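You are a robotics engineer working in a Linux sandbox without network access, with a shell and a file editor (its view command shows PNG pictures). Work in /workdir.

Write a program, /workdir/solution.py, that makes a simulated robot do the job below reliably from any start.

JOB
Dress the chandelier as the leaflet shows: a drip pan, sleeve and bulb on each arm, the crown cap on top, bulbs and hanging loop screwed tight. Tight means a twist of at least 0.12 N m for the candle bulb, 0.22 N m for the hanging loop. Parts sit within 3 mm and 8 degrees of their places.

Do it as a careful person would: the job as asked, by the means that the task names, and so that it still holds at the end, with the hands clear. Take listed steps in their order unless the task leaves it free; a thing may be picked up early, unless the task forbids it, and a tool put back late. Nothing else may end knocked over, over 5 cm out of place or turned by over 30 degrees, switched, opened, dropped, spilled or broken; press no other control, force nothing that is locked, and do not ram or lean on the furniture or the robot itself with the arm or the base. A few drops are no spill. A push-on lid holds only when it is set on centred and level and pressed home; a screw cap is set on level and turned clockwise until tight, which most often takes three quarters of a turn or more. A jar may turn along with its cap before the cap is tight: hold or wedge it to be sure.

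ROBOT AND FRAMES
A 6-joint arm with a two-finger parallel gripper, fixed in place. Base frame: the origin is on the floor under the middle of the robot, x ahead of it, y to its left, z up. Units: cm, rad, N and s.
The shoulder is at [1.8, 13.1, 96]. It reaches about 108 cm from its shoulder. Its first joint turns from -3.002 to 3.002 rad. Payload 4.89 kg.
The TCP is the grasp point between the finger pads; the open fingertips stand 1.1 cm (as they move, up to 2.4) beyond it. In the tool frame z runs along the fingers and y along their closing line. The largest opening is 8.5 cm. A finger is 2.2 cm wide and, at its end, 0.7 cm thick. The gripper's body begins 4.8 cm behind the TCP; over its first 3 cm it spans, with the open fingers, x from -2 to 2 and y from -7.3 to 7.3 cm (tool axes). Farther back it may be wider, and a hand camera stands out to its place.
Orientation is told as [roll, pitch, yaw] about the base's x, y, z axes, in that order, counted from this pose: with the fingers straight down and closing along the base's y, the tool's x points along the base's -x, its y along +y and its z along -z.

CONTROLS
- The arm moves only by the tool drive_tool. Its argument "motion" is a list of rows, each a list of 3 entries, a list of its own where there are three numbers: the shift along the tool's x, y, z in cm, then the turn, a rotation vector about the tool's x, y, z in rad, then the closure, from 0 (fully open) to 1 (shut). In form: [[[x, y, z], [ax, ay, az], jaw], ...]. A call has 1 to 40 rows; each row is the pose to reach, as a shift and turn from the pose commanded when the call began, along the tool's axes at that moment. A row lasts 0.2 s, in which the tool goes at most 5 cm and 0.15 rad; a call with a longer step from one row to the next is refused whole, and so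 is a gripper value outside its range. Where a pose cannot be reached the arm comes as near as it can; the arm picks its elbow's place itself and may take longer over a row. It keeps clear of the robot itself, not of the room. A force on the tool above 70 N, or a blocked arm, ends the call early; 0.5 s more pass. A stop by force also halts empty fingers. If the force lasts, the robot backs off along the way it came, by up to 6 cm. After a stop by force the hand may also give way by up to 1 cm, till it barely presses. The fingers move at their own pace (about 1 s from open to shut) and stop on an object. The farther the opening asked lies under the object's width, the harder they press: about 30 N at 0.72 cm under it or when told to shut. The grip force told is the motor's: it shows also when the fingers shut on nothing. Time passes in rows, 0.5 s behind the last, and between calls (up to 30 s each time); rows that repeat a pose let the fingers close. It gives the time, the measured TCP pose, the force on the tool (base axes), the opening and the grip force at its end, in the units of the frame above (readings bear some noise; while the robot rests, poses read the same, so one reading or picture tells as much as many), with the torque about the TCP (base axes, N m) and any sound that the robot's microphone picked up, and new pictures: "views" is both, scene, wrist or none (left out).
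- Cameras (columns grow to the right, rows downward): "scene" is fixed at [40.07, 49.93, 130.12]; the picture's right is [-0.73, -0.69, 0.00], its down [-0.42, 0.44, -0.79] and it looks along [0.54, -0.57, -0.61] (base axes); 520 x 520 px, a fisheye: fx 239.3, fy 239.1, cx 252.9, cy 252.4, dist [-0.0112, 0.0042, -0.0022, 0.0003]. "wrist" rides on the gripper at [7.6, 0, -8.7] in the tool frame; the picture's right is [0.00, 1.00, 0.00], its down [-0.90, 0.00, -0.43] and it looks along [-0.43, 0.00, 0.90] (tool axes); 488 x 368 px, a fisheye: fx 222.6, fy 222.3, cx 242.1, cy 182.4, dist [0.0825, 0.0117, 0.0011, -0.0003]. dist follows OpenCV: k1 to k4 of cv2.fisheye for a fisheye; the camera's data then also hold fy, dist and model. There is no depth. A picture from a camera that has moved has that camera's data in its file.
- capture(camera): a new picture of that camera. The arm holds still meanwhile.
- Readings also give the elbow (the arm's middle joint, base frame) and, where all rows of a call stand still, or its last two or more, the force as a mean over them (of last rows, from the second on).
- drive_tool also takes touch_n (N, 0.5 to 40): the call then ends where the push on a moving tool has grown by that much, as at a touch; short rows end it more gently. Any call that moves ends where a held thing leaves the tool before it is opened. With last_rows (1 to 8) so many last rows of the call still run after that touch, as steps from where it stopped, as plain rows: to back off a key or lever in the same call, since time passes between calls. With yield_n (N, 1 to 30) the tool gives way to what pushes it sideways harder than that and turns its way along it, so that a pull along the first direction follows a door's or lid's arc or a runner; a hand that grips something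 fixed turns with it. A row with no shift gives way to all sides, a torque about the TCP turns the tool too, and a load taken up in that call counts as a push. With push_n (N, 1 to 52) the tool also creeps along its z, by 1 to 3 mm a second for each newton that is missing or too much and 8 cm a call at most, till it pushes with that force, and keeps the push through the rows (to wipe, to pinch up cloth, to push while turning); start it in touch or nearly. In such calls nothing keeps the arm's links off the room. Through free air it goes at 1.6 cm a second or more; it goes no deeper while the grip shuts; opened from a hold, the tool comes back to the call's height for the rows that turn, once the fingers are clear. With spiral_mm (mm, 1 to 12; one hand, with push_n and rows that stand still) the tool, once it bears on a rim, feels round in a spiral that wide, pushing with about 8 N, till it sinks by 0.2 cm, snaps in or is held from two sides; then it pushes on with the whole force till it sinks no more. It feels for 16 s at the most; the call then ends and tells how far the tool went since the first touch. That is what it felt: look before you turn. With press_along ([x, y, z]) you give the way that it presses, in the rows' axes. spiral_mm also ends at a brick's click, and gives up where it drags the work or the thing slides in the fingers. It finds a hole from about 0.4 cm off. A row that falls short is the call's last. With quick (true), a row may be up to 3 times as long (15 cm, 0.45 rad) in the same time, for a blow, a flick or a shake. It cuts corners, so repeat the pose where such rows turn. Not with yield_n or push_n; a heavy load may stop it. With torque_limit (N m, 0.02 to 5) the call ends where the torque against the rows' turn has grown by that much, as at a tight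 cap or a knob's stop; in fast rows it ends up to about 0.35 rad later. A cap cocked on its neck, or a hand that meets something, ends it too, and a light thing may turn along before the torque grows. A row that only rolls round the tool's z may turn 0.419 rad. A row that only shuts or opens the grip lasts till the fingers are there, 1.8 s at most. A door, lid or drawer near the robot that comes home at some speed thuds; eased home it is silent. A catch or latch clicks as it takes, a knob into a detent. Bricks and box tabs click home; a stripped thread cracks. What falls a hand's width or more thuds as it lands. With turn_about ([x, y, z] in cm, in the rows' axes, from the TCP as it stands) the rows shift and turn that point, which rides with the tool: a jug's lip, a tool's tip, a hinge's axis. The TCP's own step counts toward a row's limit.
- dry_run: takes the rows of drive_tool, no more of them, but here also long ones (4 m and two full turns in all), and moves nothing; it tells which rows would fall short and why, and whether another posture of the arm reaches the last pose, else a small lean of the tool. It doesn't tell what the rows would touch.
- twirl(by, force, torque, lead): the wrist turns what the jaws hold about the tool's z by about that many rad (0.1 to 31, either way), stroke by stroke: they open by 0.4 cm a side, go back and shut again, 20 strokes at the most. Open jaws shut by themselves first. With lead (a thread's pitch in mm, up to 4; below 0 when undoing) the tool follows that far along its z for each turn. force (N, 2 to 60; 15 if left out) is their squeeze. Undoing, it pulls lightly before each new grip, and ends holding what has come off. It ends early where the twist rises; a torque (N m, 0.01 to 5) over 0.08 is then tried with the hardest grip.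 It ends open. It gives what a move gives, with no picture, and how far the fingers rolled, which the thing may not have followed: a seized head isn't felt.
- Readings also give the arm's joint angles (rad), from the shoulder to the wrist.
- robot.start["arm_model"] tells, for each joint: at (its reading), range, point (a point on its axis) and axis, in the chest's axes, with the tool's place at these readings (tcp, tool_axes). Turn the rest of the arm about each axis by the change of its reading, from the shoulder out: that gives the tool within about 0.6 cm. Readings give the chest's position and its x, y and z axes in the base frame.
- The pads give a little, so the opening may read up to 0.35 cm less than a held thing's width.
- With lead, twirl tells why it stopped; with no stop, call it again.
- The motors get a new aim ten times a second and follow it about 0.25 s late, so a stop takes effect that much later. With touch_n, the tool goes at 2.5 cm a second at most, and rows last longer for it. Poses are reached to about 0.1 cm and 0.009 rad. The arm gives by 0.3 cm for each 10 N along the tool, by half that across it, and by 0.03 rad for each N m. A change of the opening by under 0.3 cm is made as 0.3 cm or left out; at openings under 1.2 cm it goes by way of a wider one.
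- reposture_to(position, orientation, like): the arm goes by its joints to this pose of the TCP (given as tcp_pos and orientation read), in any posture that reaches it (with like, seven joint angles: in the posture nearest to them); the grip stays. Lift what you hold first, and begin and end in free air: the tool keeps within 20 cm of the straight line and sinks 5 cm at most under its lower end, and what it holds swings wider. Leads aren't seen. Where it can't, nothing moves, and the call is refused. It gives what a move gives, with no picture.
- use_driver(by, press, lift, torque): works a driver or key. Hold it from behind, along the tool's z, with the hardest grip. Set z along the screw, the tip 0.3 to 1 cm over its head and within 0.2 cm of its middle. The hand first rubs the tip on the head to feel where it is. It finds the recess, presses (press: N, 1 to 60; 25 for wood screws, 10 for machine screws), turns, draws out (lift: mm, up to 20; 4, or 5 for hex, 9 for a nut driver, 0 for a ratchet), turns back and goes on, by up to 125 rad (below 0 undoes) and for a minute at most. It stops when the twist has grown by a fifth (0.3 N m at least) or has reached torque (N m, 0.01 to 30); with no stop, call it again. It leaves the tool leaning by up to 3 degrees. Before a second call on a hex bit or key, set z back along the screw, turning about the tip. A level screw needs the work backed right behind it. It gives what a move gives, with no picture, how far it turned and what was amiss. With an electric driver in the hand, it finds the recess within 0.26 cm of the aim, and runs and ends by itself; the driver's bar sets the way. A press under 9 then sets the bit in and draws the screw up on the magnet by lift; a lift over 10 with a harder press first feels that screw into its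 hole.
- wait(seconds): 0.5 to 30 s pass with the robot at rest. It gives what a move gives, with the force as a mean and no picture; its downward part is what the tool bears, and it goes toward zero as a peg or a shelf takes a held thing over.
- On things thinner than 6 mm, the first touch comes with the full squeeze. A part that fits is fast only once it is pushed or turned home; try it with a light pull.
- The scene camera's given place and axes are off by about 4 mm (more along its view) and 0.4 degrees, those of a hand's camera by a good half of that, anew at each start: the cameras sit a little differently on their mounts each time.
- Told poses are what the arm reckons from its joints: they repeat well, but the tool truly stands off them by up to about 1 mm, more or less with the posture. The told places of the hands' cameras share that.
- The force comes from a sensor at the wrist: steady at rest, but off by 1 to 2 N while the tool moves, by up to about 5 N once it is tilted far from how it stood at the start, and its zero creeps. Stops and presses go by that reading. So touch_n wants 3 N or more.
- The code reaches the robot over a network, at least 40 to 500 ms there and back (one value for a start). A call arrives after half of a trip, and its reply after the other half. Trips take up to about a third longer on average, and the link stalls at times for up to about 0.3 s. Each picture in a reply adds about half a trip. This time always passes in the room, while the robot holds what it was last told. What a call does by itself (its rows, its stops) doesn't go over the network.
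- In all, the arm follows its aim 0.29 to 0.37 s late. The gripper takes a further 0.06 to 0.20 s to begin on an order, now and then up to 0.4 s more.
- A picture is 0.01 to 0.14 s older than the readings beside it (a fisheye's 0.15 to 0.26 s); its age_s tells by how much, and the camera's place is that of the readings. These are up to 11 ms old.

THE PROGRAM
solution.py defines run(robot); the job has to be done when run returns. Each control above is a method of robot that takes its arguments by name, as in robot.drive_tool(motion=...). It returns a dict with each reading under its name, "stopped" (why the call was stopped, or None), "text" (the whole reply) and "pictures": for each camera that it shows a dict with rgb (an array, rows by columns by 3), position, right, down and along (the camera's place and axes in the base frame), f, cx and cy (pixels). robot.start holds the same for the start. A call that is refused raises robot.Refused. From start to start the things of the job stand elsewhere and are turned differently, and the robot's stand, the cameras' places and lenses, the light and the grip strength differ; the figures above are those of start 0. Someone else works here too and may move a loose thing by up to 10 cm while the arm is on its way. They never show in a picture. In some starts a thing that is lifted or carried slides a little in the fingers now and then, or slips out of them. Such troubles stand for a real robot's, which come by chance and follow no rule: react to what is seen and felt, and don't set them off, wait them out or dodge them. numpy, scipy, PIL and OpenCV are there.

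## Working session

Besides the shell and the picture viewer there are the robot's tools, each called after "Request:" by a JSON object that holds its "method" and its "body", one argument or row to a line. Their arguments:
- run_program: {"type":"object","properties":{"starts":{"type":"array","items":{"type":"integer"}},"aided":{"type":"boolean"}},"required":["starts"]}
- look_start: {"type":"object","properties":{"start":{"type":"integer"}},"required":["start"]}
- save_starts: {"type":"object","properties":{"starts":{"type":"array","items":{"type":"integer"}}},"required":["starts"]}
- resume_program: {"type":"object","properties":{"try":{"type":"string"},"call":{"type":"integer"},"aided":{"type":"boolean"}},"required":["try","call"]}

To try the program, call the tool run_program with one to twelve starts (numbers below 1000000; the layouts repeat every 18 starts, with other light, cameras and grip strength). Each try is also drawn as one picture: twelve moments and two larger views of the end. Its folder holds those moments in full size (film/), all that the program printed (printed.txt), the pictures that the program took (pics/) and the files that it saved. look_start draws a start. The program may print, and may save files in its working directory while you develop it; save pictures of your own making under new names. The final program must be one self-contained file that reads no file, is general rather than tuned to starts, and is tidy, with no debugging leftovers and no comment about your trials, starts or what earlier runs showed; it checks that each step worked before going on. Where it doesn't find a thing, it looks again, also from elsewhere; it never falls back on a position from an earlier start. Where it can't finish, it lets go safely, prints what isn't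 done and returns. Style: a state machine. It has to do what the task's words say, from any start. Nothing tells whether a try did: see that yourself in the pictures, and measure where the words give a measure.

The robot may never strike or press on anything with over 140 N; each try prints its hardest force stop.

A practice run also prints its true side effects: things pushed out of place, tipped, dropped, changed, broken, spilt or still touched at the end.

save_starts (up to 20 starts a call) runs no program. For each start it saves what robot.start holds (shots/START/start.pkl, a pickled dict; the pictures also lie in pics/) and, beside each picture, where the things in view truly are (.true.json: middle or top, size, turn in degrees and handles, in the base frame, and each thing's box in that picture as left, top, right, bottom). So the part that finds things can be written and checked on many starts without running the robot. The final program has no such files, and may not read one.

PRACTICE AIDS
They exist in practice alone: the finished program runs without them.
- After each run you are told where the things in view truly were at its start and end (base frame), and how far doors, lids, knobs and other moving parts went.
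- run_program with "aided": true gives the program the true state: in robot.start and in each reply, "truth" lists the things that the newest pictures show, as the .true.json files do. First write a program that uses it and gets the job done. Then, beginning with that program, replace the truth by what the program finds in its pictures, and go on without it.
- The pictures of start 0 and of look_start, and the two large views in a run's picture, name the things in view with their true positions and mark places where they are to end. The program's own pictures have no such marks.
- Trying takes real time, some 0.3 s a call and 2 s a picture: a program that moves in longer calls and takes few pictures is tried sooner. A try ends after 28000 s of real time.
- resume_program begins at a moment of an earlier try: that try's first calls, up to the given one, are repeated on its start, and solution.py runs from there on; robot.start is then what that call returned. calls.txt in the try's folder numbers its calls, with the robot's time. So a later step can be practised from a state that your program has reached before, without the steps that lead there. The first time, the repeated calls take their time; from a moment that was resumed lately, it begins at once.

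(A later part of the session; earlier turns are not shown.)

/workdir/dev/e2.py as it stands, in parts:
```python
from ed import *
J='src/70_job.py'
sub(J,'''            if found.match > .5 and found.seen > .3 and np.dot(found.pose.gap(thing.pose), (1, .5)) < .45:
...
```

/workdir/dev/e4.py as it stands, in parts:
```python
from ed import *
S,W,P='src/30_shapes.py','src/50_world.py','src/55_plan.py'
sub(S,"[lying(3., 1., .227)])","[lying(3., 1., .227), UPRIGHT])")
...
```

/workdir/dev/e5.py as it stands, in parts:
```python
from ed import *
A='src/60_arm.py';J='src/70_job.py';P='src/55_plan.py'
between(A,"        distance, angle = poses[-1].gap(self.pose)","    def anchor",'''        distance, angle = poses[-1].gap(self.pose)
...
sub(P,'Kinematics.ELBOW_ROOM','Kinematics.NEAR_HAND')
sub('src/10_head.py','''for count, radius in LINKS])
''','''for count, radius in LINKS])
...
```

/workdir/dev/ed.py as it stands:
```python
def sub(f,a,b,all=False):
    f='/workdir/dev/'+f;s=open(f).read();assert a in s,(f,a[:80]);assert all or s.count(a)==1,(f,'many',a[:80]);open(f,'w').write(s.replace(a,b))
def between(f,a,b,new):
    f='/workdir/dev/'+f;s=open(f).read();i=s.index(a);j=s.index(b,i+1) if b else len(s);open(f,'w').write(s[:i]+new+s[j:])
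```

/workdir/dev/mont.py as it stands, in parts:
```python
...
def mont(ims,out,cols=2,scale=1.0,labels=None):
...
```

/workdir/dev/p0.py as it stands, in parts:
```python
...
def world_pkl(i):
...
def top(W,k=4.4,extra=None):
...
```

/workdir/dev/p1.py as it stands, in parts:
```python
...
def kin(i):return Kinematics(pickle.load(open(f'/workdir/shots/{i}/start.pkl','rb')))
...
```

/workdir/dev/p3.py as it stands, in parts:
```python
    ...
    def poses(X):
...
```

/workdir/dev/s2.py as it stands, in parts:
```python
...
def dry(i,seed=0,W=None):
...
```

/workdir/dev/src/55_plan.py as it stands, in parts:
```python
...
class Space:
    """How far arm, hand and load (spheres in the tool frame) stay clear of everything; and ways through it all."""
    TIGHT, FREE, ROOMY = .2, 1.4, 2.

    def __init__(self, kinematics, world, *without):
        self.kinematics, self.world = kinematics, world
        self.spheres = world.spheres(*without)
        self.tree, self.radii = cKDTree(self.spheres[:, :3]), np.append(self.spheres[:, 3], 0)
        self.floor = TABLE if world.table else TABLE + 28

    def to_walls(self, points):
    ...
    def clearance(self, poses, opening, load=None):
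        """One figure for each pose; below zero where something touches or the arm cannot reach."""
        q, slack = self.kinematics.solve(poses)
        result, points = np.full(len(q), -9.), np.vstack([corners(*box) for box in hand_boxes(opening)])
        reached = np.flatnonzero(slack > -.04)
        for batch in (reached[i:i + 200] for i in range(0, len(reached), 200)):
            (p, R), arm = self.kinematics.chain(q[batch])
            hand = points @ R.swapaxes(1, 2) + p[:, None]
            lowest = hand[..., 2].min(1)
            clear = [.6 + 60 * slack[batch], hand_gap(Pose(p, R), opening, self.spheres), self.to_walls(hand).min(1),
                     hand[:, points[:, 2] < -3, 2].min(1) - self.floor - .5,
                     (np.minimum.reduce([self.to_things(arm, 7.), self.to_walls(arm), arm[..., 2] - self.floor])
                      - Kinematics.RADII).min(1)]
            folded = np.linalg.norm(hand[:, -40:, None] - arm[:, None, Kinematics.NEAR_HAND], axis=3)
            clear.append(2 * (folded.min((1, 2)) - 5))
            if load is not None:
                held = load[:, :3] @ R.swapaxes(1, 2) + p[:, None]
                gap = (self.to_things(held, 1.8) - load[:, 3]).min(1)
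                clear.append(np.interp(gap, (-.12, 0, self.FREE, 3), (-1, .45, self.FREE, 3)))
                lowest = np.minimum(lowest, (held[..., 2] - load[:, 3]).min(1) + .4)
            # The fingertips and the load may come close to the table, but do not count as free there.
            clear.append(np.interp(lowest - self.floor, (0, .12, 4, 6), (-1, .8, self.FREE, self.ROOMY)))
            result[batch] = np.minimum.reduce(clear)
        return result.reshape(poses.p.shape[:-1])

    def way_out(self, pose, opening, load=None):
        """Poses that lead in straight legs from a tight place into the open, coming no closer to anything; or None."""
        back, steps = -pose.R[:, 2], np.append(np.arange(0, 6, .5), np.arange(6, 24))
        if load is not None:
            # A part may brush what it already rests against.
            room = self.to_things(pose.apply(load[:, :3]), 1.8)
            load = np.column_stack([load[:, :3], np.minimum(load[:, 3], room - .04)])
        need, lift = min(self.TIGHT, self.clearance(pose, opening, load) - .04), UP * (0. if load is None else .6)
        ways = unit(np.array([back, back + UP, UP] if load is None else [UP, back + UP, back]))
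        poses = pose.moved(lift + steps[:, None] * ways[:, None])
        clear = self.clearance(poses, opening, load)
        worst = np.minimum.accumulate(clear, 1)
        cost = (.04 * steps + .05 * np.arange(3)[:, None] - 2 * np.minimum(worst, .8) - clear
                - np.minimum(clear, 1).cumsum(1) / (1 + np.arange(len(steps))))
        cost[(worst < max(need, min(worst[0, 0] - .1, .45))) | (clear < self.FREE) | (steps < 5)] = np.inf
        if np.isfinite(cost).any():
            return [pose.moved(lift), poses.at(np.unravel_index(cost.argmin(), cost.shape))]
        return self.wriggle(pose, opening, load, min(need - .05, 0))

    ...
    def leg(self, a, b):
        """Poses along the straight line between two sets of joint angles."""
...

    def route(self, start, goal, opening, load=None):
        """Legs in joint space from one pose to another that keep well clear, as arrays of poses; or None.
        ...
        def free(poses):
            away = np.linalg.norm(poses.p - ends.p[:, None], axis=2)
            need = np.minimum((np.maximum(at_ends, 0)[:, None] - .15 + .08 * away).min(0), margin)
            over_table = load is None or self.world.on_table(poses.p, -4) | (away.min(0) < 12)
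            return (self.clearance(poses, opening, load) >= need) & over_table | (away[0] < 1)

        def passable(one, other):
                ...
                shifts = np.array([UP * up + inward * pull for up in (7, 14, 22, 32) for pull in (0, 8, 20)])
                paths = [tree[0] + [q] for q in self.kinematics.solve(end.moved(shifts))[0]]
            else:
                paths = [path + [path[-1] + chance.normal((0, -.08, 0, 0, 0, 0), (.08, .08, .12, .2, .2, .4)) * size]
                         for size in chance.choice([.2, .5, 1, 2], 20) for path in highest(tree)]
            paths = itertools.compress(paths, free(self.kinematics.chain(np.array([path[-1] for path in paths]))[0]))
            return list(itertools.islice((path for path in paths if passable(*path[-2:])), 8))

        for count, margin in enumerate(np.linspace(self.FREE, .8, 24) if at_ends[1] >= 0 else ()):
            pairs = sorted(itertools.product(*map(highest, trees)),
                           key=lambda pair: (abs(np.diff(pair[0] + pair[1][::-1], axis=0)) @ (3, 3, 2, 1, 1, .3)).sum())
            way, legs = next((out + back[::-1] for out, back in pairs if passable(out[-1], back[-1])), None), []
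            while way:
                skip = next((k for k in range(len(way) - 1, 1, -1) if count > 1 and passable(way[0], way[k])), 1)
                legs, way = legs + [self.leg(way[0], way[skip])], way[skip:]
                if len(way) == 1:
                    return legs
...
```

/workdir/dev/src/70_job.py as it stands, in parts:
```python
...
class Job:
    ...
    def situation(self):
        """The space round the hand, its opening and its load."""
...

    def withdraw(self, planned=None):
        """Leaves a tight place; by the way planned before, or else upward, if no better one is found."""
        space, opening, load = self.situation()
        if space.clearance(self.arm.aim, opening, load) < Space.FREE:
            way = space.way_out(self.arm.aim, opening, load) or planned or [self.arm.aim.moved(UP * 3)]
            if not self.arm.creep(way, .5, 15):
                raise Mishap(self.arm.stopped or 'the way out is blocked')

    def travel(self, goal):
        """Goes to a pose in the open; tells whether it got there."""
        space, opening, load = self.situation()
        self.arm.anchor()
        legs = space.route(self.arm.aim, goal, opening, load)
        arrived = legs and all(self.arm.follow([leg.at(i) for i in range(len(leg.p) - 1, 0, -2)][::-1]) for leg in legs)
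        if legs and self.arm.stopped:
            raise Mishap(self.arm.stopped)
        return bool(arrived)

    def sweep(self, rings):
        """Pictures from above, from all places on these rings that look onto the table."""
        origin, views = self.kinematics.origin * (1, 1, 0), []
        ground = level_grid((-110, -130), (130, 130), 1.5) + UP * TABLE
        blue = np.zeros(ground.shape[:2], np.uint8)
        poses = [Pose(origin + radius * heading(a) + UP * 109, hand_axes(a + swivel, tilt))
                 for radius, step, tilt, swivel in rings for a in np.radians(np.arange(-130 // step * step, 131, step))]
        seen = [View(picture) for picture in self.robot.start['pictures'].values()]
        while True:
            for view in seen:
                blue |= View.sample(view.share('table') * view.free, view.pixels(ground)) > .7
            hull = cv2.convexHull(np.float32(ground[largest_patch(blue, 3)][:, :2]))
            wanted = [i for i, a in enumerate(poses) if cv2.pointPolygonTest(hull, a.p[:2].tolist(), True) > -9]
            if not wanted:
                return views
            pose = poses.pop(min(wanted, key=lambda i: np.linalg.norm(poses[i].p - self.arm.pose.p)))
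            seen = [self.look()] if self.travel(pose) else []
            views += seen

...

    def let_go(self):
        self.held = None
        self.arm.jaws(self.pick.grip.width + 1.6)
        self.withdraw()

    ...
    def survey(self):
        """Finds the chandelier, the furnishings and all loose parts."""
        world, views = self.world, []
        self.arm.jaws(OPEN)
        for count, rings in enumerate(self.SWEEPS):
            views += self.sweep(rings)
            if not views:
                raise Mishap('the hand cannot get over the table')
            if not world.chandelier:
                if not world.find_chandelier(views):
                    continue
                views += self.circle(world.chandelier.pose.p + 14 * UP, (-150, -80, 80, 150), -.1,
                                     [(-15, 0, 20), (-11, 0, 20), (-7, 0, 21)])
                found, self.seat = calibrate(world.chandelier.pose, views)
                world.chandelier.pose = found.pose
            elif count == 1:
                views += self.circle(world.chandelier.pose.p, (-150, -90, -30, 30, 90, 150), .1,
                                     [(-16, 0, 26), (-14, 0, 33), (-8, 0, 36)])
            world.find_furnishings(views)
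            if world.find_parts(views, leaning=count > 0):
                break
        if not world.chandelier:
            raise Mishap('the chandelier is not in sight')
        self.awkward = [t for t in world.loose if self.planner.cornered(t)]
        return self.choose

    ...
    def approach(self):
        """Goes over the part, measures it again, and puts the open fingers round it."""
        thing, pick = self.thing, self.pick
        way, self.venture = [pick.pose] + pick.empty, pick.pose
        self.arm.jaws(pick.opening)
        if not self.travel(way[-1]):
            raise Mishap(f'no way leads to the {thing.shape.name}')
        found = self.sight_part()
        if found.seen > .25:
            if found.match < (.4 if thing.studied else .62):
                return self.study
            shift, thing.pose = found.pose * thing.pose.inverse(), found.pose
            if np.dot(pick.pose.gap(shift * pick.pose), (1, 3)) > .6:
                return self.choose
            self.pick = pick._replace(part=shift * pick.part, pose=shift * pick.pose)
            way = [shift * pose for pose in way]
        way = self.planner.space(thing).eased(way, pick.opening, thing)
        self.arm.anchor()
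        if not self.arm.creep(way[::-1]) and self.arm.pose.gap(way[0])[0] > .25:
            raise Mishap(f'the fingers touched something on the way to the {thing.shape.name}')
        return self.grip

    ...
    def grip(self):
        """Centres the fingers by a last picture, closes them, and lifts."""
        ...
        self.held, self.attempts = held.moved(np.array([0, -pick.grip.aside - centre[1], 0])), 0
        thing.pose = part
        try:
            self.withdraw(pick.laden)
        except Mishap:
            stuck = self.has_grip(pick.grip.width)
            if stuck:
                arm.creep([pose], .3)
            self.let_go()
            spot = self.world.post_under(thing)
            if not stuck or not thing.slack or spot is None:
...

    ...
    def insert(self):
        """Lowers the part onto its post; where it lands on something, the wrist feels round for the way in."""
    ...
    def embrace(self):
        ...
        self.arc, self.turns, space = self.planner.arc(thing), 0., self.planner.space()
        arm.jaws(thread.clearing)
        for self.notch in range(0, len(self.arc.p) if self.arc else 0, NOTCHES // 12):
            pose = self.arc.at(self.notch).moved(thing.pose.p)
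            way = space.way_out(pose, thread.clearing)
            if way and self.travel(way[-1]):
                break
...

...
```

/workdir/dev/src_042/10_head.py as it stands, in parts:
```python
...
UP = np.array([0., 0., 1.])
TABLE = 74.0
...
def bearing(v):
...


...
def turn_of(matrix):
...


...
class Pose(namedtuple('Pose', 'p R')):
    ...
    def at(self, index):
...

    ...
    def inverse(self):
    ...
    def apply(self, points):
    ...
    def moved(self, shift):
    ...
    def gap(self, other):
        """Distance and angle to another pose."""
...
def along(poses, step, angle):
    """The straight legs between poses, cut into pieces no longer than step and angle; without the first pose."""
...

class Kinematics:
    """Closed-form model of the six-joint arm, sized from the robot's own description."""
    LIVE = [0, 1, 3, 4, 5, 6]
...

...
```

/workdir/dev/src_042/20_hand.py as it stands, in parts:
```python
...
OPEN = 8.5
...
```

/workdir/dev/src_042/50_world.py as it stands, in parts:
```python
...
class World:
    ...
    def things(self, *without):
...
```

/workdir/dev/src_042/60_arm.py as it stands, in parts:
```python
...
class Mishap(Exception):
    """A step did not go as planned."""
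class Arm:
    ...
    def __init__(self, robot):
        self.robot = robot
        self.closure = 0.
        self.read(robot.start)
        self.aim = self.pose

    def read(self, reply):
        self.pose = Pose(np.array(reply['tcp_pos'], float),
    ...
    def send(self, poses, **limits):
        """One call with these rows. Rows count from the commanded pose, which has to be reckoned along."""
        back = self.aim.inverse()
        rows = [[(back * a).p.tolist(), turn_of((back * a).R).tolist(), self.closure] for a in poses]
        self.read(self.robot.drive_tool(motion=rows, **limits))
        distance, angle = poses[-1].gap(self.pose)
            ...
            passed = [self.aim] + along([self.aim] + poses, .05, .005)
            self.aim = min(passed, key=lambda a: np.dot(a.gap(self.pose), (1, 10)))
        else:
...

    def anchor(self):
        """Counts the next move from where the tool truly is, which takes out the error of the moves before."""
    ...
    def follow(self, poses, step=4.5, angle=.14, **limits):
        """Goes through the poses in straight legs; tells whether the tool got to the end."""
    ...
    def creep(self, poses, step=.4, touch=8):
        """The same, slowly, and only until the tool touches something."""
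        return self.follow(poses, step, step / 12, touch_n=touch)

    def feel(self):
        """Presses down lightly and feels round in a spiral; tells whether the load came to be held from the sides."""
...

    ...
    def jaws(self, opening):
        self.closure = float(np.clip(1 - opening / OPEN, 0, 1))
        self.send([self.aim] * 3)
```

View /workdir/runs/045_start68/film.png

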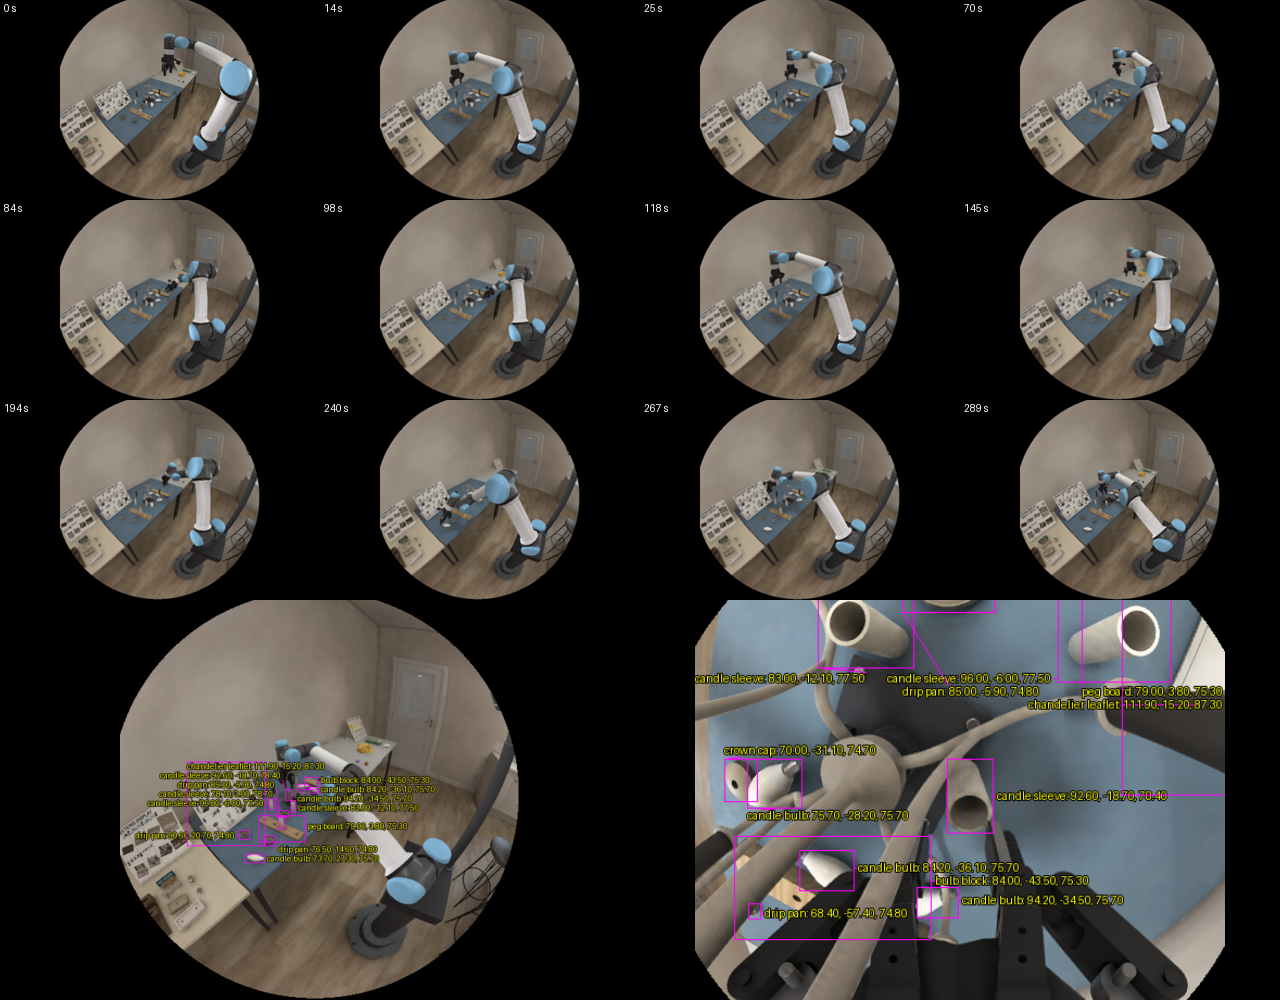

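```bash
cd /workdir/dev
cp -r src src_043
cat > /tmp/e.py <<'E'
from ed import *
# arm: asked opening, trail
sub('src/60_arm.py', """        self.closure = 0.
        self.read(robot.start)
        self.aim = self.pose
""", """        self.read(robot.start)
        self.aim, self.asked = self.pose, OPEN      # the pose and the opening that were commanded last
        self.trail = []                             # the poses that the tool has crept through since it left the open
""")
sub('src/60_arm.py', """        back = self.aim.inverse()
        rows = [[(back * a).p.tolist(), turn_of((back * a).R).tolist(), self.closure] for a in poses]
""", """        back = self.aim.inverse()
        rows = [[(back * a).p.tolist(), turn_of((back * a).R).tolist(), 1 - self.asked / OPEN] for a in poses]
""")
sub('src/60_arm.py', """        return self.follow(poses, step, step / 12, touch_n=touch)
""", """        way = [self.aim] + along([self.aim] + list(poses), step, step / 12)
        arrived = self.follow(poses, step, step / 12, touch_n=touch)
        self.trail += way[:np.argmin([np.dot(a.gap(self.aim), (1, 10)) for a in way])]
        return arrived

    def retrace(self):
        \"\"\"Creeps back along the trail; tells whether the tool got to its beginning.\"\"\"
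        way, self.trail = self.trail[::-1], []
        return bool(way) and self.follow(way, .5, .04, touch_n=15)
""")
sub('src/60_arm.py', """        self.closure = float(np.clip(1 - opening / OPEN, 0, 1))
        self.send([self.aim] * 3)
""", """        before, self.asked = self.asked, float(np.clip(opening, 0, OPEN))
        if self.asked != before:
            self.send([self.aim] * 3)
""")
E
python3 - <<'E'
import sys; sys.path.insert(0,'/workdir/dev'); exec(open('/tmp/e.py').read())
E
grep -n "closure" src/* patch*.py; grep -n "MISHAP\|^==" ../runs/043_start50/log.txt | head -40
```

```text
patch5.py:11:    self.arm.closure = 1 - self.arm.opening / 8.5
1:== survey call 0 clock 0  fitted 0 
33:== choose call 51 clock 162.1  fitted 0 
34:== approach call 51 clock 162.1 candle bulb fitted 0 
41:== grip call 56 clock 212.6 candle bulb fitted 0 
47:== carry call 61 clock 224.5 candle bulb fitted 0 
53:== set_down call 66 clock 254.3 candle bulb fitted 0 
59:== choose call 71 clock 266.8 candle bulb fitted 0 
61:== approach call 71 clock 266.8 candle bulb fitted 0 
71:== grip call 78 clock 305.3 candle bulb fitted 0 
75:== carry call 81 clock 312.6 candle bulb fitted 0 
80:== set_down call 85 clock 332.3 candle bulb fitted 0 
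86:== choose call 90 clock 346.6 candle bulb fitted 0 
88:== approach call 90 clock 346.6 candle sleeve fitted 0 
97:!! MISHAP approach Mishap('the fingers touched something on the way to the candle sleeve')
98:== recover call 97 clock 382.3 candle sleeve fitted 0 
100:== survey call 98 clock 387.2 candle sleeve fitted 0 
116:== choose call 118 clock 455.9 candle sleeve fitted 0 
118:== approach call 118 clock 455.9 drip pan fitted 0 
124:== grip call 122 clock 500.3 drip pan fitted 0 
128:== carry call 125 clock 506.1 drip pan fitted 0 
130:== align call 126 clock 511.4 drip pan fitted 0 
133:== insert call 128 clock 513.6 drip pan fitted 0 
139:== check call 133 clock 529.2 drip pan fitted 1 
141:== choose call 134 clock 529.2 drip pan fitted 1 
143:== approach call 134 clock 529.2 drip pan fitted 1 
150:== grip call 139 clock 565.0 drip pan fitted 1 
154:== carry call 142 clock 571.0 drip pan fitted 1 
158:== align call 145 clock 584.6 drip pan fitted 1 
161:== insert call 147 clock 586.8 drip pan fitted 1 
167:== check call 152 clock 601.8 drip pan fitted 2 
169:== choose call 153 clock 601.8 drip pan fitted 2 
171:== approach call 153 clock 601.8 drip pan fitted 2 
178:== grip call 158 clock 634.9 drip pan fitted 2 
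183:== carry call 162 clock 642.0 drip pan fitted 2 
187:== align call 165 clock 656.8 drip pan fitted 2 
190:== insert call 167 clock 658.9 drip pan fitted 2 
196:== check call 172 clock 674.2 drip pan fitted 3 
198:== choose call 173 clock 674.2 drip pan fitted 3 
200:== approach call 173 clock 674.2 drip pan fitted 3 
206:== grip call 177 clock 711.7 drip pan fitted 3 
```

```bash
cd /workdir/dev; cat > u1.py <<'E'
from p1 import *
for i in range(18):
    W=world_pkl(i);K=kin(i);T=W.table.inverse()
    f=lambda t:(T.apply(t.pose.p)[:2].round(), round(math.degrees(bearing((T*t.pose).R[:,0]))))
    print(i,'origin',T.apply(K.origin).round(),K.origin.round(1),'yaw',round(math.degrees(bearing(T.R[:,0]))),W.half.round(),'ch',f(W.chandelier),[(t.shape.name[:4],*f(t)) for t in W.furnishings])
mont([top(world_pkl(i),3.2) for i in range(18)],'m.png',4,1)
E
python3 u1.py
```

```text
0 origin [  5. -77.  22.] [ 6. -0. 96.] yaw 90 [60. 35.] ch (array([ -0., -11.]), 135) [('bulb', array([ 25., -15.]), -96), ('peg ', array([-23., -14.]), 90), ('leaf', array([-30.,   7.]), -7)]
1 origin [ 16. -74.  22.] [ 6.  0. 96.] yaw 135 [60. 35.] ch (array([  0., -11.]), 135) [('bulb', array([ 23., -14.]), -90), ('peg ', array([-22., -14.]), -90), ('leaf', array([-36.,  12.]), -1)]
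2 origin [ 26. -64.  22.] [ 6. -0. 96.] yaw 135 [60. 35.] ch (array([ -0., -11.]), 135) [('bulb', array([ 23., -14.]), -90), ('peg ', array([-23., -14.]), -90), ('leaf', array([-32.,  11.]), -1)]
3 origin [ 25. -77.  22.] [ 6.  0. 96.] yaw 90 [60. 35.] ch (array([ -0., -11.]), 135) [('bulb', array([ 23., -14.]), 90), ('peg ', array([-18., -10.]), -99), ('leaf', array([-35.,  10.]), -7)]
4 origin [ 16. -74.  22.] [ 6. -0. 96.] yaw 135 [60. 35.] ch (array([ -0., -11.]), 135) [('bulb', array([ 23., -14.]), -90), ('peg ', array([-22., -14.]), -90), ('leaf', array([-24.,   6.]), -4)]
5 origin [-46. -54.  22.] [ 6.  0. 96.] yaw 45 [60. 35.] ch (array([  0., -11.]), 45) [('bulb', array([ 18., -14.]), 88), ('peg ', array([-23., -14.]), 90), ('leaf', array([-36.,  10.]), -3)]
6 origin [  5. -89.  22.] [ 6.  0. 96.] yaw 135 [60. 35.] ch (array([ -0., -11.]), 135) [('bulb', array([25., -8.]), -99), ('peg ', array([-23., -14.]), -90), ('leaf', array([-29.,   9.]), -12)]
7 origin [ 11. -84.  22.] [ 6.  0. 96.] yaw 135 [60. 35.] ch (array([ -0., -12.]), 135) [('bulb', array([ 23., -14.]), -90), ('peg ', array([-23., -14.]), -90), ('leaf', array([-36.,   4.]), 2)]
8 origin [ 20. -68.  22.] [ 6.  0. 96.] yaw 135 [60. 35.] ch (array([ -0., -11.]), 135) [('bulb', array([ 23., -14.]), -90), ('peg ', array([-21., -15.]), -91), ('leaf', array([-20.,  10.]), -1)]
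9 origin [ -1. -79.  22.] [ 6. -0. 96.] yaw 45 [60. 35.] ch (array([ -0., -11.]), 45) [('bulb', array([ 23., -14.]), 90), ('peg ', array([-23., -14.]), 90), ('leaf', array([-31.,   6.]), 14)]
10 origin [  6. -69.  22.] [ 6.  0. 96.] yaw 135 [60. 35.] ch (array([ -0., -11.]), 135) [('bulb', array([ 23., -14.]), -90), ('peg ', array([-18., -12.]), -113), ('leaf', array([-21.,   3.]), 3)]
11 origin [-15. -67.  22.] [ 6.  0. 96.] yaw 90 [60. 34.] ch (array([ -0., -11.]), 135) [('bulb', array([ 23., -14.]), 90), ('peg ', array([-23., -14.]), 90), ('leaf', array([-29.,   8.]), -7)]
12 origin [ 54. -58.  22.] [ 6.  0. 96.] yaw -180 [60. 35.] ch (array([  0., -11.]), -135) [('bulb', array([24., -8.]), -85), ('peg ', array([-22., -12.]), -91), ('leaf', array([-32.,   9.]), -6)]
13 origin [  0. -82.  22.] [ 6.  0. 96.] yaw 90 [60. 35.] ch (array([ -0., -11.]), 135) [('bulb', array([25., -8.]), -103), ('peg ', array([-20.,  -8.]), 90), ('leaf', array([-22.,   9.]), -1)]
14 origin [-20. -92.  22.] [ 6. -0. 96.] yaw 90 [60. 35.] ch (array([ -0., -11.]), 135) [('bulb', array([ 23., -14.]), 90), ('peg ', array([-24., -19.]), 97), ('leaf', array([-34.,   3.]), 5)]
15 origin [-50. -62.  22.] [ 6. -0. 96.] yaw 90 [60. 35.] ch (array([ -0., -11.]), 135) [('bulb', array([28., -8.]), -108), ('peg ', array([-23., -14.]), 90), ('leaf', array([-36.,   5.]), 2)]
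16 origin [ 11. -74.  22.] [ 6.  0. 96.] yaw 135 [60. 35.] ch (array([ -0., -11.]), 135) [('bulb', array([ 23., -14.]), -90), ('peg ', array([-25.,  -8.]), -82), ('leaf', array([-27.,   9.]), -5)]
17 origin [  1. -74.  22.] [ 6.  0. 96.] yaw 135 [60. 35.] ch (array([ -0., -11.]), 135) [('bulb', array([ 19., -10.]), -94), ('peg ', array([-23., -14.]), -90), ('leaf', array([-32.,   6.]), 1)]
```

View /workdir/dev/m.png

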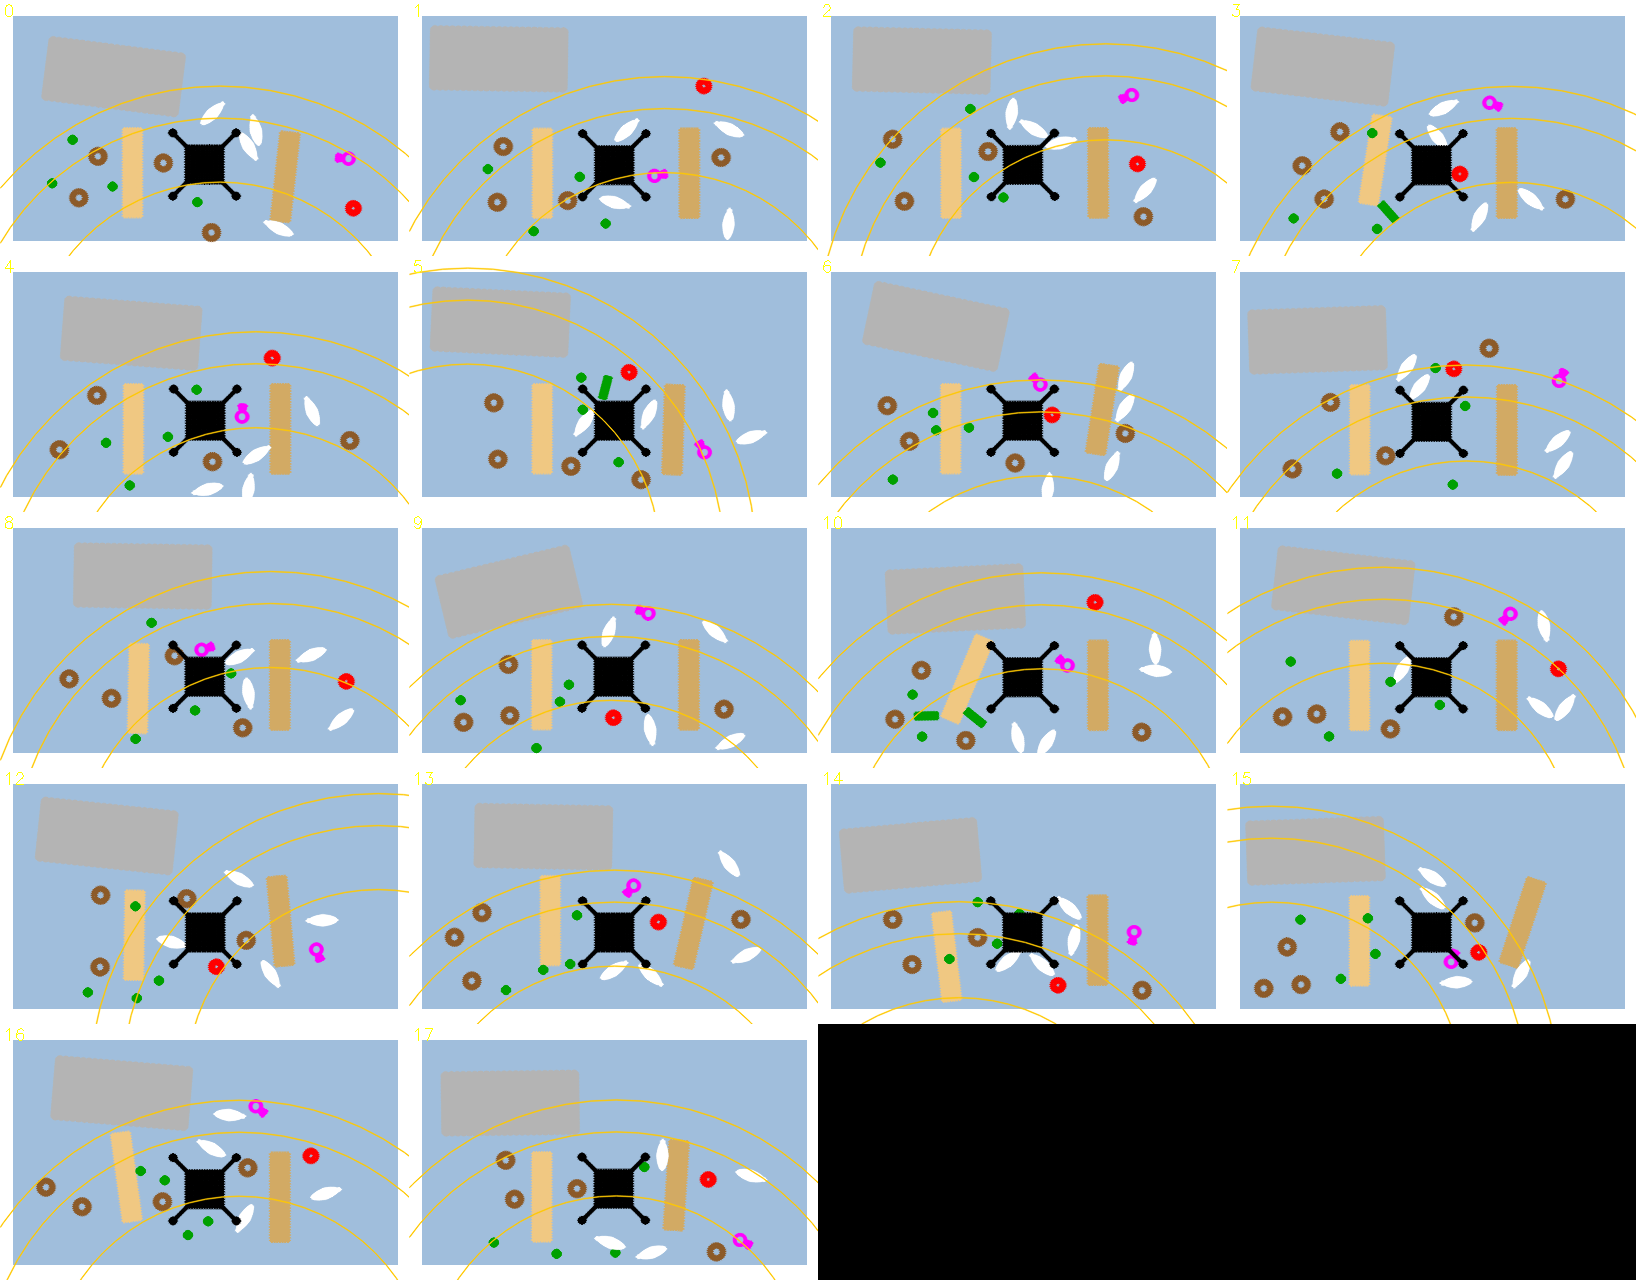

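```bash
cd /workdir/dev; cat > /tmp/e.py <<'E'
from ed import *
sub('src/10_head.py', """class Kinematics:
""", """def nearest(poses, pose):
    \"\"\"The index of the one among poses that is most like pose.\"\"\"
    return int(np.argmin([np.dot(a.gap(pose), (1, 10)) for a in poses]))


class Kinematics:
""")
sub('src/60_arm.py', "self.aim = min(passed, key=lambda a: np.dot(a.gap(self.pose), (1, 10)))", "self.aim = passed[nearest(passed, self.pose)]")
between('src/60_arm.py', "        way = [self.aim] + along([self.aim] + list(poses), step, step / 12)", "    def feel(self):", '''        way = [self.aim] + along([self.aim] + list(poses), step, step / 12)
        arrived = self.follow(poses, step, step / 12, touch_n=touch)
        self.trail = self.trail + way[:nearest(way, self.aim)]
        return arrived

    def retrace(self):
        """Creeps back along the trail, or upward if there is none; tells whether the tool got to the end."""
        trail = self.trail or [self.aim.moved(3 * UP)]
        arrived = self.creep(trail[::-1], .5, 15)
        self.trail = trail[:nearest(trail, self.aim)]
        return arrived

''')
between('src/70_job.py', "    def withdraw(self, planned=None):", "    def sweep(self, rings):", '''    def withdraw(self, planned=None):
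        """Leaves a tight place; if no better way is found, by the one planned before, or else as the hand came in."""
        (space, opening, load), arm = self.situation(), self.arm
        if space.clearance(arm.aim, opening, load) < Space.FREE:
            way = space.way_out(arm.aim, opening, load) or planned
            arrived = arm.creep(way, .5, 15) if way else arm.retrace()
            if not arrived or space.clearance(arm.aim, opening, load) < Space.SAFE:
                raise Mishap(arm.stopped or 'the hand is hemmed in')

    def travel(self, goal, opening=None):
        """Goes to a pose in the open; tells whether it got there. The fingers narrow before, but widen only there."""
        arm, opening = self.arm, opening or self.arm.asked
        arm.jaws(min(opening, arm.asked))
        arm.anchor()
        space, width, load = self.situation()
        legs, arm.trail = space.route(arm.aim, goal, width, load), []
        arrived = legs and all(arm.follow([leg.at(i) for i in range(len(leg.p) - 1, 0, -2)][::-1]) for leg in legs)
        if legs and arm.stopped:
            raise Mishap(arm.stopped)
        if arrived:
            arm.jaws(opening)
        return bool(arrived)

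''')
sub('src/55_plan.py', "TIGHT, FREE, ROOMY = .2, 1.4, 2.", "TIGHT, SAFE, FREE, ROOMY = .2, .45, 1.4, 2.")
sub('src/55_plan.py', "(-1, .45, self.FREE, 3)", "(-1, self.SAFE, self.FREE, 3)")
sub('src/55_plan.py', "min(worst[0, 0] - .1, .45)))", "min(worst[0, 0] - .1, self.SAFE)))")
sub('src/55_plan.py', "if at_ends[1] >= 0 else ()", "if at_ends[1] >= self.SAFE else ()")
sub('src/55_plan.py', """            return (self.clearance(poses, opening, load) >= need) & over_table | (away[0] < 1)
""", """            low = poses.p[:, 2] < max(TABLE + 70, *ends.p[:, 2] + 10)
            return (self.clearance(poses, opening, load) >= need) & over_table & low | (away[0] < 1)
""")
sub('src/70_job.py', "if self.travel(pose) else []", "if self.travel(pose, OPEN) else []")
sub('src/70_job.py', """        world, views = self.world, []
        self.arm.jaws(OPEN)
""", """        world, views = self.world, []
""")
sub('src/70_job.py', """        self.arm.jaws(pick.opening)
        if not self.travel(way[-1]):
""", """        if not self.travel(way[-1], pick.opening):
""")
sub('src/70_job.py', """.gap(way[0])[0] > .25:
""", """.gap(way[0])[0] > .25:
            self.arm.retrace()
""")
sub('src/70_job.py', """        arm.jaws(thread.clearing)
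        for self.notch in""", """        for self.notch in""")
sub('src/70_job.py', "if way and self.travel(way[-1]):", "if way and self.travel(way[-1], thread.clearing):")
sub('src/70_job.py', """    def let_go(self):
        self.held = None
        self.arm.jaws(self.pick.grip.width + 1.6)
""", """    def let_go(self, opening=None):
        self.held = None
        self.arm.jaws(opening or self.pick.grip.width + 1.6)
""")
sub('src/70_job.py', """            self.let_go()
            spot = self.world.post_under""", """            self.let_go(pick.opening)
            spot = self.world.post_under""")
E
PYTHONPATH=. python3 /tmp/e.py; ./build.sh 20; 
cat > u2.py <<'E'
# crossed layouts: stand of i with things of j
from s2 import *
def crossed(i,j,mirror=False):
    A,B=world_pkl(i),world_pkl(j);M=A.table*B.table.inverse()
    for t in B.things():t.pose=M*t.pose
    B.table=A.table
    return B
def reach(W,i):
    o=kin(i).origin
    return max(np.linalg.norm((t.middle-o)[:2]) for t in W.loose),min(np.linalg.norm((t.middle-o)[:2]) for t in W.loose)
if __name__=='__main__':
    if len(sys.argv)<2:
        print([tuple(np.round(reach(world_pkl(i),i))) for i in range(18)])
        ok=[(i,j) for i in range(18) for j in range(18) if i!=j and reach(crossed(i,j),i)[0]<95]
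        print(len(ok));pickle.dump(ok,open('cross.pkl','wb'))
    else:
        ok=pickle.load(open('cross.pkl','rb'));np.random.default_rng(0).shuffle(ok)
        for i,j in eval(sys.argv[1]):print(f'parts{j} stand',end='');dry(i,0,crossed(i,j))
E
python3 u2.py
```

```text
1915 lines
[(np.float64(87.0), np.float64(44.0)), (np.float64(88.0), np.float64(48.0)), (np.float64(90.0), np.float64(38.0)), (np.float64(93.0), np.float64(50.0)), (np.float64(86.0), np.float64(41.0)), (np.float64(96.0), np.float64(32.0)), (np.float64(95.0), np.float64(56.0)), (np.float64(96.0), np.float64(53.0)), (np.float64(85.0), np.float64(42.0)), (np.float64(88.0), np.float64(51.0)), (np.float64(82.0), np.float64(37.0)), (np.float64(87.0), np.float64(40.0)), (np.float64(105.0), np.float64(45.0)), (np.float64(99.0), np.float64(58.0)), (np.float64(97.0), np.float64(71.0)), (np.float64(86.0), np.float64(33.0)), (np.float64(88.0), np.float64(50.0)), (np.float64(79.0), np.float64(42.0))]
208
```

```bash
cd /workdir/dev; sed -i 's/\[0\]<95\]/[0]<97]/' u2.py; python3 u2.py | tail -1; export OMP_NUM_THREADS=1 OPENBLAS_NUM_THREADS=1; (timeout 3000 python3 u2.py "ok[0:120:2]" > x1.txt 2>&1 &); (timeout 3000 python3 u2.py "ok[1:120:2]" > x2.txt 2>&1 &) ; sleep 560; cat x1.txt x2.txt
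```

```text
222
parts15 stand6.0: [b[ 0. -0.] 3.8 >[ 42. -24.] 0.6] [b[-0.  6.] 2.8 >[48. -9.] 2.7] [l[  6. -20.] 8.5 >[ 36. -21.] 3.3] p0.6 p0.6 p0.6 p0.6 s0.2 s0.2 s0.2 s0.3 b0.5 b0.4 [b[  7. -27.] 1.2 >[-39. -24.] 1.1] b0.4 [b[ 28. -24.] 1.2 >[ 48. -24.] 1.2] b0.4 c2.9 l1.8 fitted 14 116s
parts6 stand11.0: [l[5. 1.] 2.6 >[ 45. -24.] 0.5] [b[32.  2.] 4.0 >[45. -9.] 1.5] [c[  9. -10.] 2.0 >[ 6. 12.] 1.2] p0.6 p0.6 p0.6 p0.6 s0.2 s0.2 s0.2 s0.2 b2.0 b0.5 b0.4 b2.4 c1.8 l1.9 fitted 14 20s
parts15 stand3.0: [b[ 0. -0.] 1.9 >[ 42. -15.] 0.5] [l[  6. -20.] 7.7 >[ 48. -24.] 1.6] p0.6 p1.2 p0.6 p0.6 s0.3 s0.2 s0.2 s0.2 b0.4 b2.5 b3.1 [b[ 28. -24.] 1.2 >[45. -9.] 0.3] b0.4 c2.6 l1.7 fitted 14 110s
parts14 stand8.0: [b[  6. -21.] 5.1 >[39.  3.] 0.5] [b[ -5. -20.] 5.7 >[ 48. -18.] 0.7] p0.6 p0.7 p0.6 p2.0 s0.3 s2.2 s0.3 s0.3 b0.4 b2.1 b0.4 b1.6 c2.1 l1.7 fitted 14 62s
parts0 stand9.0: [b[ 23. -31.] 4.0 >[ 36. -21.] 1.7] [b[14. -6.] 1.2 >[39.  3.] 3.6] [b[2. 5.] 0.9 >[ 6. 12.] 7.2] p1.0 p0.6 p0.6 p0.6 s0.2 s0.2 s0.2 s0.2 b0.4 b0.4 b1.8 b1.1 c0.8 l1.7 fitted 14 19s
parts3 stand2.0: [c[  9. -14.] 2.0 >[39. -6.] 0.3] p0.6 p0.6 p0.6 p0.6 s0.2 s0.9 s0.2 s0.2 b2.4 b1.8 b3.8 b1.2 c0.8 l2.8 fitted 14 16s
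parts5 stand13.0: [b[ -9. -12.] 1.6 >[-48. -15.] 1.7] [c[5. 4.] 1.7 >[ 48. -24.] 2.2] p1.2 p0.6 p0.6 p0.6 s2.8 s0.2 s2.6 s0.3 b3.4 b0.4 b0.4 b0.4 c0.8 l1.7 fitted 14 30s
parts14 stand17.0: [b[  6. -21.] 4.4 >[ 48. -18.] 0.6] [b[ -5. -20.] 5.9 >[-48. -24.] 1.0] p0.6 p0.6 p0.6 p0.6 s0.3 s2.3 s0.6 s0.3 b0.4 b2.1 b0.4 b1.6 c1.7 l1.7 fitted 14 49s
parts17 stand13.0: [b[15. -1.] 5.6 >[-48. -21.] 1.3] p0.6 p0.6 p1.1 p0.6 s0.2 s0.2 s1.7 s0.3 b0.4 b0.4 b1.0 b0.4 c0.8 l1.7 fitted 14 36s
parts8 stand2.0: [b[11. -5.] 2.1 >[36.  9.] 0.4] [l[-0. -3.] 4.7 >[21. 12.] 0.5] p3.8 p0.6 p2.6 p0.6 s0.2 s0.2 s0.4 s0.2 b0.7 b0.4 b0.7 b0.4 c0.8 l1.8 fitted 14 33s
parts4 stand11.0: [b[ 16. -22.] 1.9 >[-48.  -6.] 0.7] [l[12. -9.] 1.7 >[ 9. 15.] 1.9] p0.6 p0.6 p0.6 p0.8 s0.2 s0.2 s0.3 s0.3 b0.4 b0.4 b1.7 b0.4 c1.7 l2.0 fitted 14 13s
parts11 stand10.0: p1.0 p0.6 p0.6 p1.2 s0.2 s0.2 s0.7 s0.2 b0.4 b0.7 b0.7 b3.4 c0.8 l1.8 fitted 14 13s
parts10 stand4.0: p0.6 p0.6 p0.6 p0.6 s0.2 s0.9 s0.9 s0.2 b2.1 b0.4 b0.7 b1.7 c0.8 l2.4 fitted 14 6s
parts0 stand1.0: [b[ 23. -31.] 4.0 >[39.  3.] 1.6] p1.6 p0.6 p0.6 p0.6 s0.2 s0.2 s0.2 s0.2 b0.4 b2.7 b3.7 [b[14. -6.] 1.2 >[-39. -24.] 0.6] b0.4 c0.8 l1.7 fitted 14 18s
parts11 stand4.0: p0.6 p0.6 p0.6 p1.2 s0.2 s0.2 s0.5 s0.3 b0.4 b1.0 b1.6 b3.9 c0.8 l1.7 fitted 14 13s
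parts1 stand0.0: [b[ 4. -0.] 2.8 >[ 48. -18.] 0.5] p0.6 p0.6 p0.6 p2.0 s0.3 s0.2 s0.2 s0.2 b0.4 b2.2 b0.4 b0.4 c1.7 [l[ 13. -15.] 0.9 >[ 39. -15.] 0.3] l1.7 fitted 14 15s
parts17 stand8.0: [b[15. -1.] 6.8 >[36.  6.] 0.6] p1.1 p0.6 p2.3 p0.6 s0.2 s0.2 s1.7 s0.3 b0.4 b0.4 b1.4 b0.4 c0.8 l1.8 fitted 14 32s
parts6 stand5.0: [l[5. 1.] 3.2 >[-48.   3.] 2.2] [b[32.  2.] 5.1 >[ 6. 12.] 6.5] p0.6 p0.6 p0.6 p1.3 s0.5 s0.2 s0.2 s0.2 b3.3 b0.5 b1.0 b0.4 c3.4 l1.8 fitted 14 38s
parts7 stand0.0: p0.6 p0.6 p2.0 p0.6 s0.2 s0.2 s0.3 s0.2 b1.0 b0.4 b1.1 b2.2 c2.4 l3.4 fitted 14 11s
parts8 stand9.0: [b[11. -5.] 2.1 >[-48. -24.] 1.3] [l[-0. -3.] 5.2 >[-39. -24.] 2.0] p0.6 p0.6 p0.6 p3.6 s0.2 s0.2 s0.5 s0.2 b0.7 b1.0 b0.7 b0.4 c0.8 l1.8 fitted 14 41s
parts6 stand7.0: [l[5. 1.] 1.2 >[ 45. -24.] 0.5] [b[32.  2.] 4.0 >[45. -9.] 1.3] p0.6 p0.6 p1.2 p0.6 s0.2 s0.2 s0.2 s0.2 b2.8 b1.7 b0.4 b2.1 c3.4 l1.8 fitted 14 21s
parts8 stand16.0: [b[11. -5.] 2.1 >[-48. -24.] 1.6] [l[-0. -3.] 5.1 >[15.  9.] 1.9] p0.6 p0.6 p0.6 p3.1 s0.2 s0.2 s0.5 s0.2 b0.7 b0.4 b0.7 b0.4 c0.8 l2.2 fitted 14 45s
parts14 stand4.0: [b[  6. -21.] 4.9 >[ 48. -18.] 0.5] [b[ -5. -20.] 5.7 >[48. -6.] 1.1] p0.6 p0.6 p0.6 p2.0 s0.3 s2.2 s0.6 s0.3 b0.4 b2.1 b0.4 b1.6 c1.7 l1.7 fitted 14 44s
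parts9 stand1.0: p0.6 p0.6 p0.6 p0.6 s0.2 s0.2 s0.2 s0.2 b0.4 b0.4 [b[ 11. -28.] 1.3 >[ 39. -24.] 0.3] b0.4 [b[-2.  3.] 2.7 >[39. -6.] 0.5] b0.4 c0.8 l2.4 fitted 14 18s
parts12 stand7.0: p0.6 p2.5 p0.6 p1.2 s0.2 s0.2 s0.2 s0.5 b0.4 b0.4 b4.0 [b[ 20. -24.] 1.2 >[ 48. -24.] 0.3] b0.4 c1.7 l1.7 fitted 14 12s
parts3 stand4.0: p0.6 p0.6 p0.6 p0.6 s0.2 s0.9 s0.2 s0.2 b2.4 b1.8 b1.2 [b[ 15. -28.] 1.2 >[ 39. -24.] 0.3] b0.4 c3.8 l2.5 fitted 14 19s
parts2 stand7.0: [b[ 3. -0.] 1.4 >[ 48. -21.] 2.2] [b[12. -4.] 1.3 >[42.  0.] 3.0] [b[-4.  5.] 1.6 >[15.  9.] 3.4] p0.6 p2.8 p1.3 p0.6 s0.2 s0.3 s0.6 s0.2 b0.4 b0.4 b0.9 b1.5 c0.8 [l[33. 10.] 1.0 >[ 39. -18.] 0.3] l1.8 fitted 14 25s
parts9 stand4.0: p0.6 p0.6 p0.6 p0.6 s0.2 s0.2 s0.2 s0.2 b0.4 b0.4 [b[ 11. -28.] 1.3 >[ 39. -24.] 0.3] b0.4 [b[-2.  3.] 2.4 >[39. -6.] 0.5] b0.4 c0.8 l2.5 fitted 14 18s
parts17 stand7.0: [b[15. -1.] 6.2 >[ 45. -18.] 1.8] p0.6 p1.2 p2.2 p0.6 s0.2 s0.2 s1.7 s0.3 b0.4 b0.4 b1.0 b0.4 c0.8 l1.7 fitted 14 38s
parts0 stand8.0: [b[ 23. -31.] 4.3 >[39.  6.] 0.8] p1.6 p0.6 p0.6 p1.0 s0.2 s0.2 s0.2 s0.2 b0.4 b3.0 b3.7 [b[14. -6.] 1.2 >[-39. -24.] 0.7] b0.4 c0.8 l1.7 fitted 14 19s
parts3 stand13.0: [b[4. 6.] 0.9 >[39. -6.] 1.8] p0.6 p0.6 p0.6 p0.6 s0.2 s0.9 s0.2 s0.2 b0.4 b2.5 b4.0 b1.2 [c[  9. -14.] 2.0 >[ 39. -21.] 0.3] c0.8 [l[19.  8.] 0.6 >[ 39. -21.] 0.4] l1.7 fitted 14 18s
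parts2 stand16.0: [b[ 3. -0.] 1.2 >[48. -6.] 1.3] [b[12. -4.] 1.3 >[12. 12.] 1.7] p0.6 p2.7 p0.6 p0.6 s0.2 s0.2 s0.8 s0.2 b0.4 b0.4 b0.4 b2.5 c0.8 l2.1 fitted 14 17s
parts6 stand2.0: [l[5. 1.] 2.4 >[45. -9.] 0.4] [b[32.  2.] 4.0 >[42.  6.] 0.2] p0.6 p0.6 p0.6 p0.6 s0.2 s0.2 s0.2 s0.2 b1.7 b3.5 b0.4 b3.0 c2.6 l1.8 fitted 14 20s
parts14 stand0.0: [b[  6. -21.] 4.5 >[ 48. -18.] 0.6] [b[ -5. -20.] 5.7 >[-48. -24.] 1.1] p0.6 p0.6 p0.6 p0.6 s0.3 s2.5 s0.6 s0.3 b0.4 b2.1 b0.4 b1.6 c1.7 l1.7 fitted 14 42s
parts11 stand16.0: p0.6 p0.6 p0.6 p1.2 s0.2 s0.2 s0.4 s0.2 b0.4 b1.0 b1.2 b3.5 c0.8 l1.7 fitted 14 15s
parts7 stand3.0: p0.6 p0.6 p2.0 p0.6 s0.2 s0.2 s0.3 s0.2 b1.0 b0.4 b1.1 b2.4 c2.7 l3.2 fitted 14 13s
parts9 stand10.0: [b[ 11. -28.] 1.5 >[45. -9.] 0.4] [b[-2.  3.] 1.3 >[ 48. -21.] 0.9] p0.6 p0.6 p0.6 p0.6 s0.2 s0.2 s0.2 s0.2 b0.4 b0.4 b0.4 b0.7 c0.8 l2.5 fitted 14 10s
```

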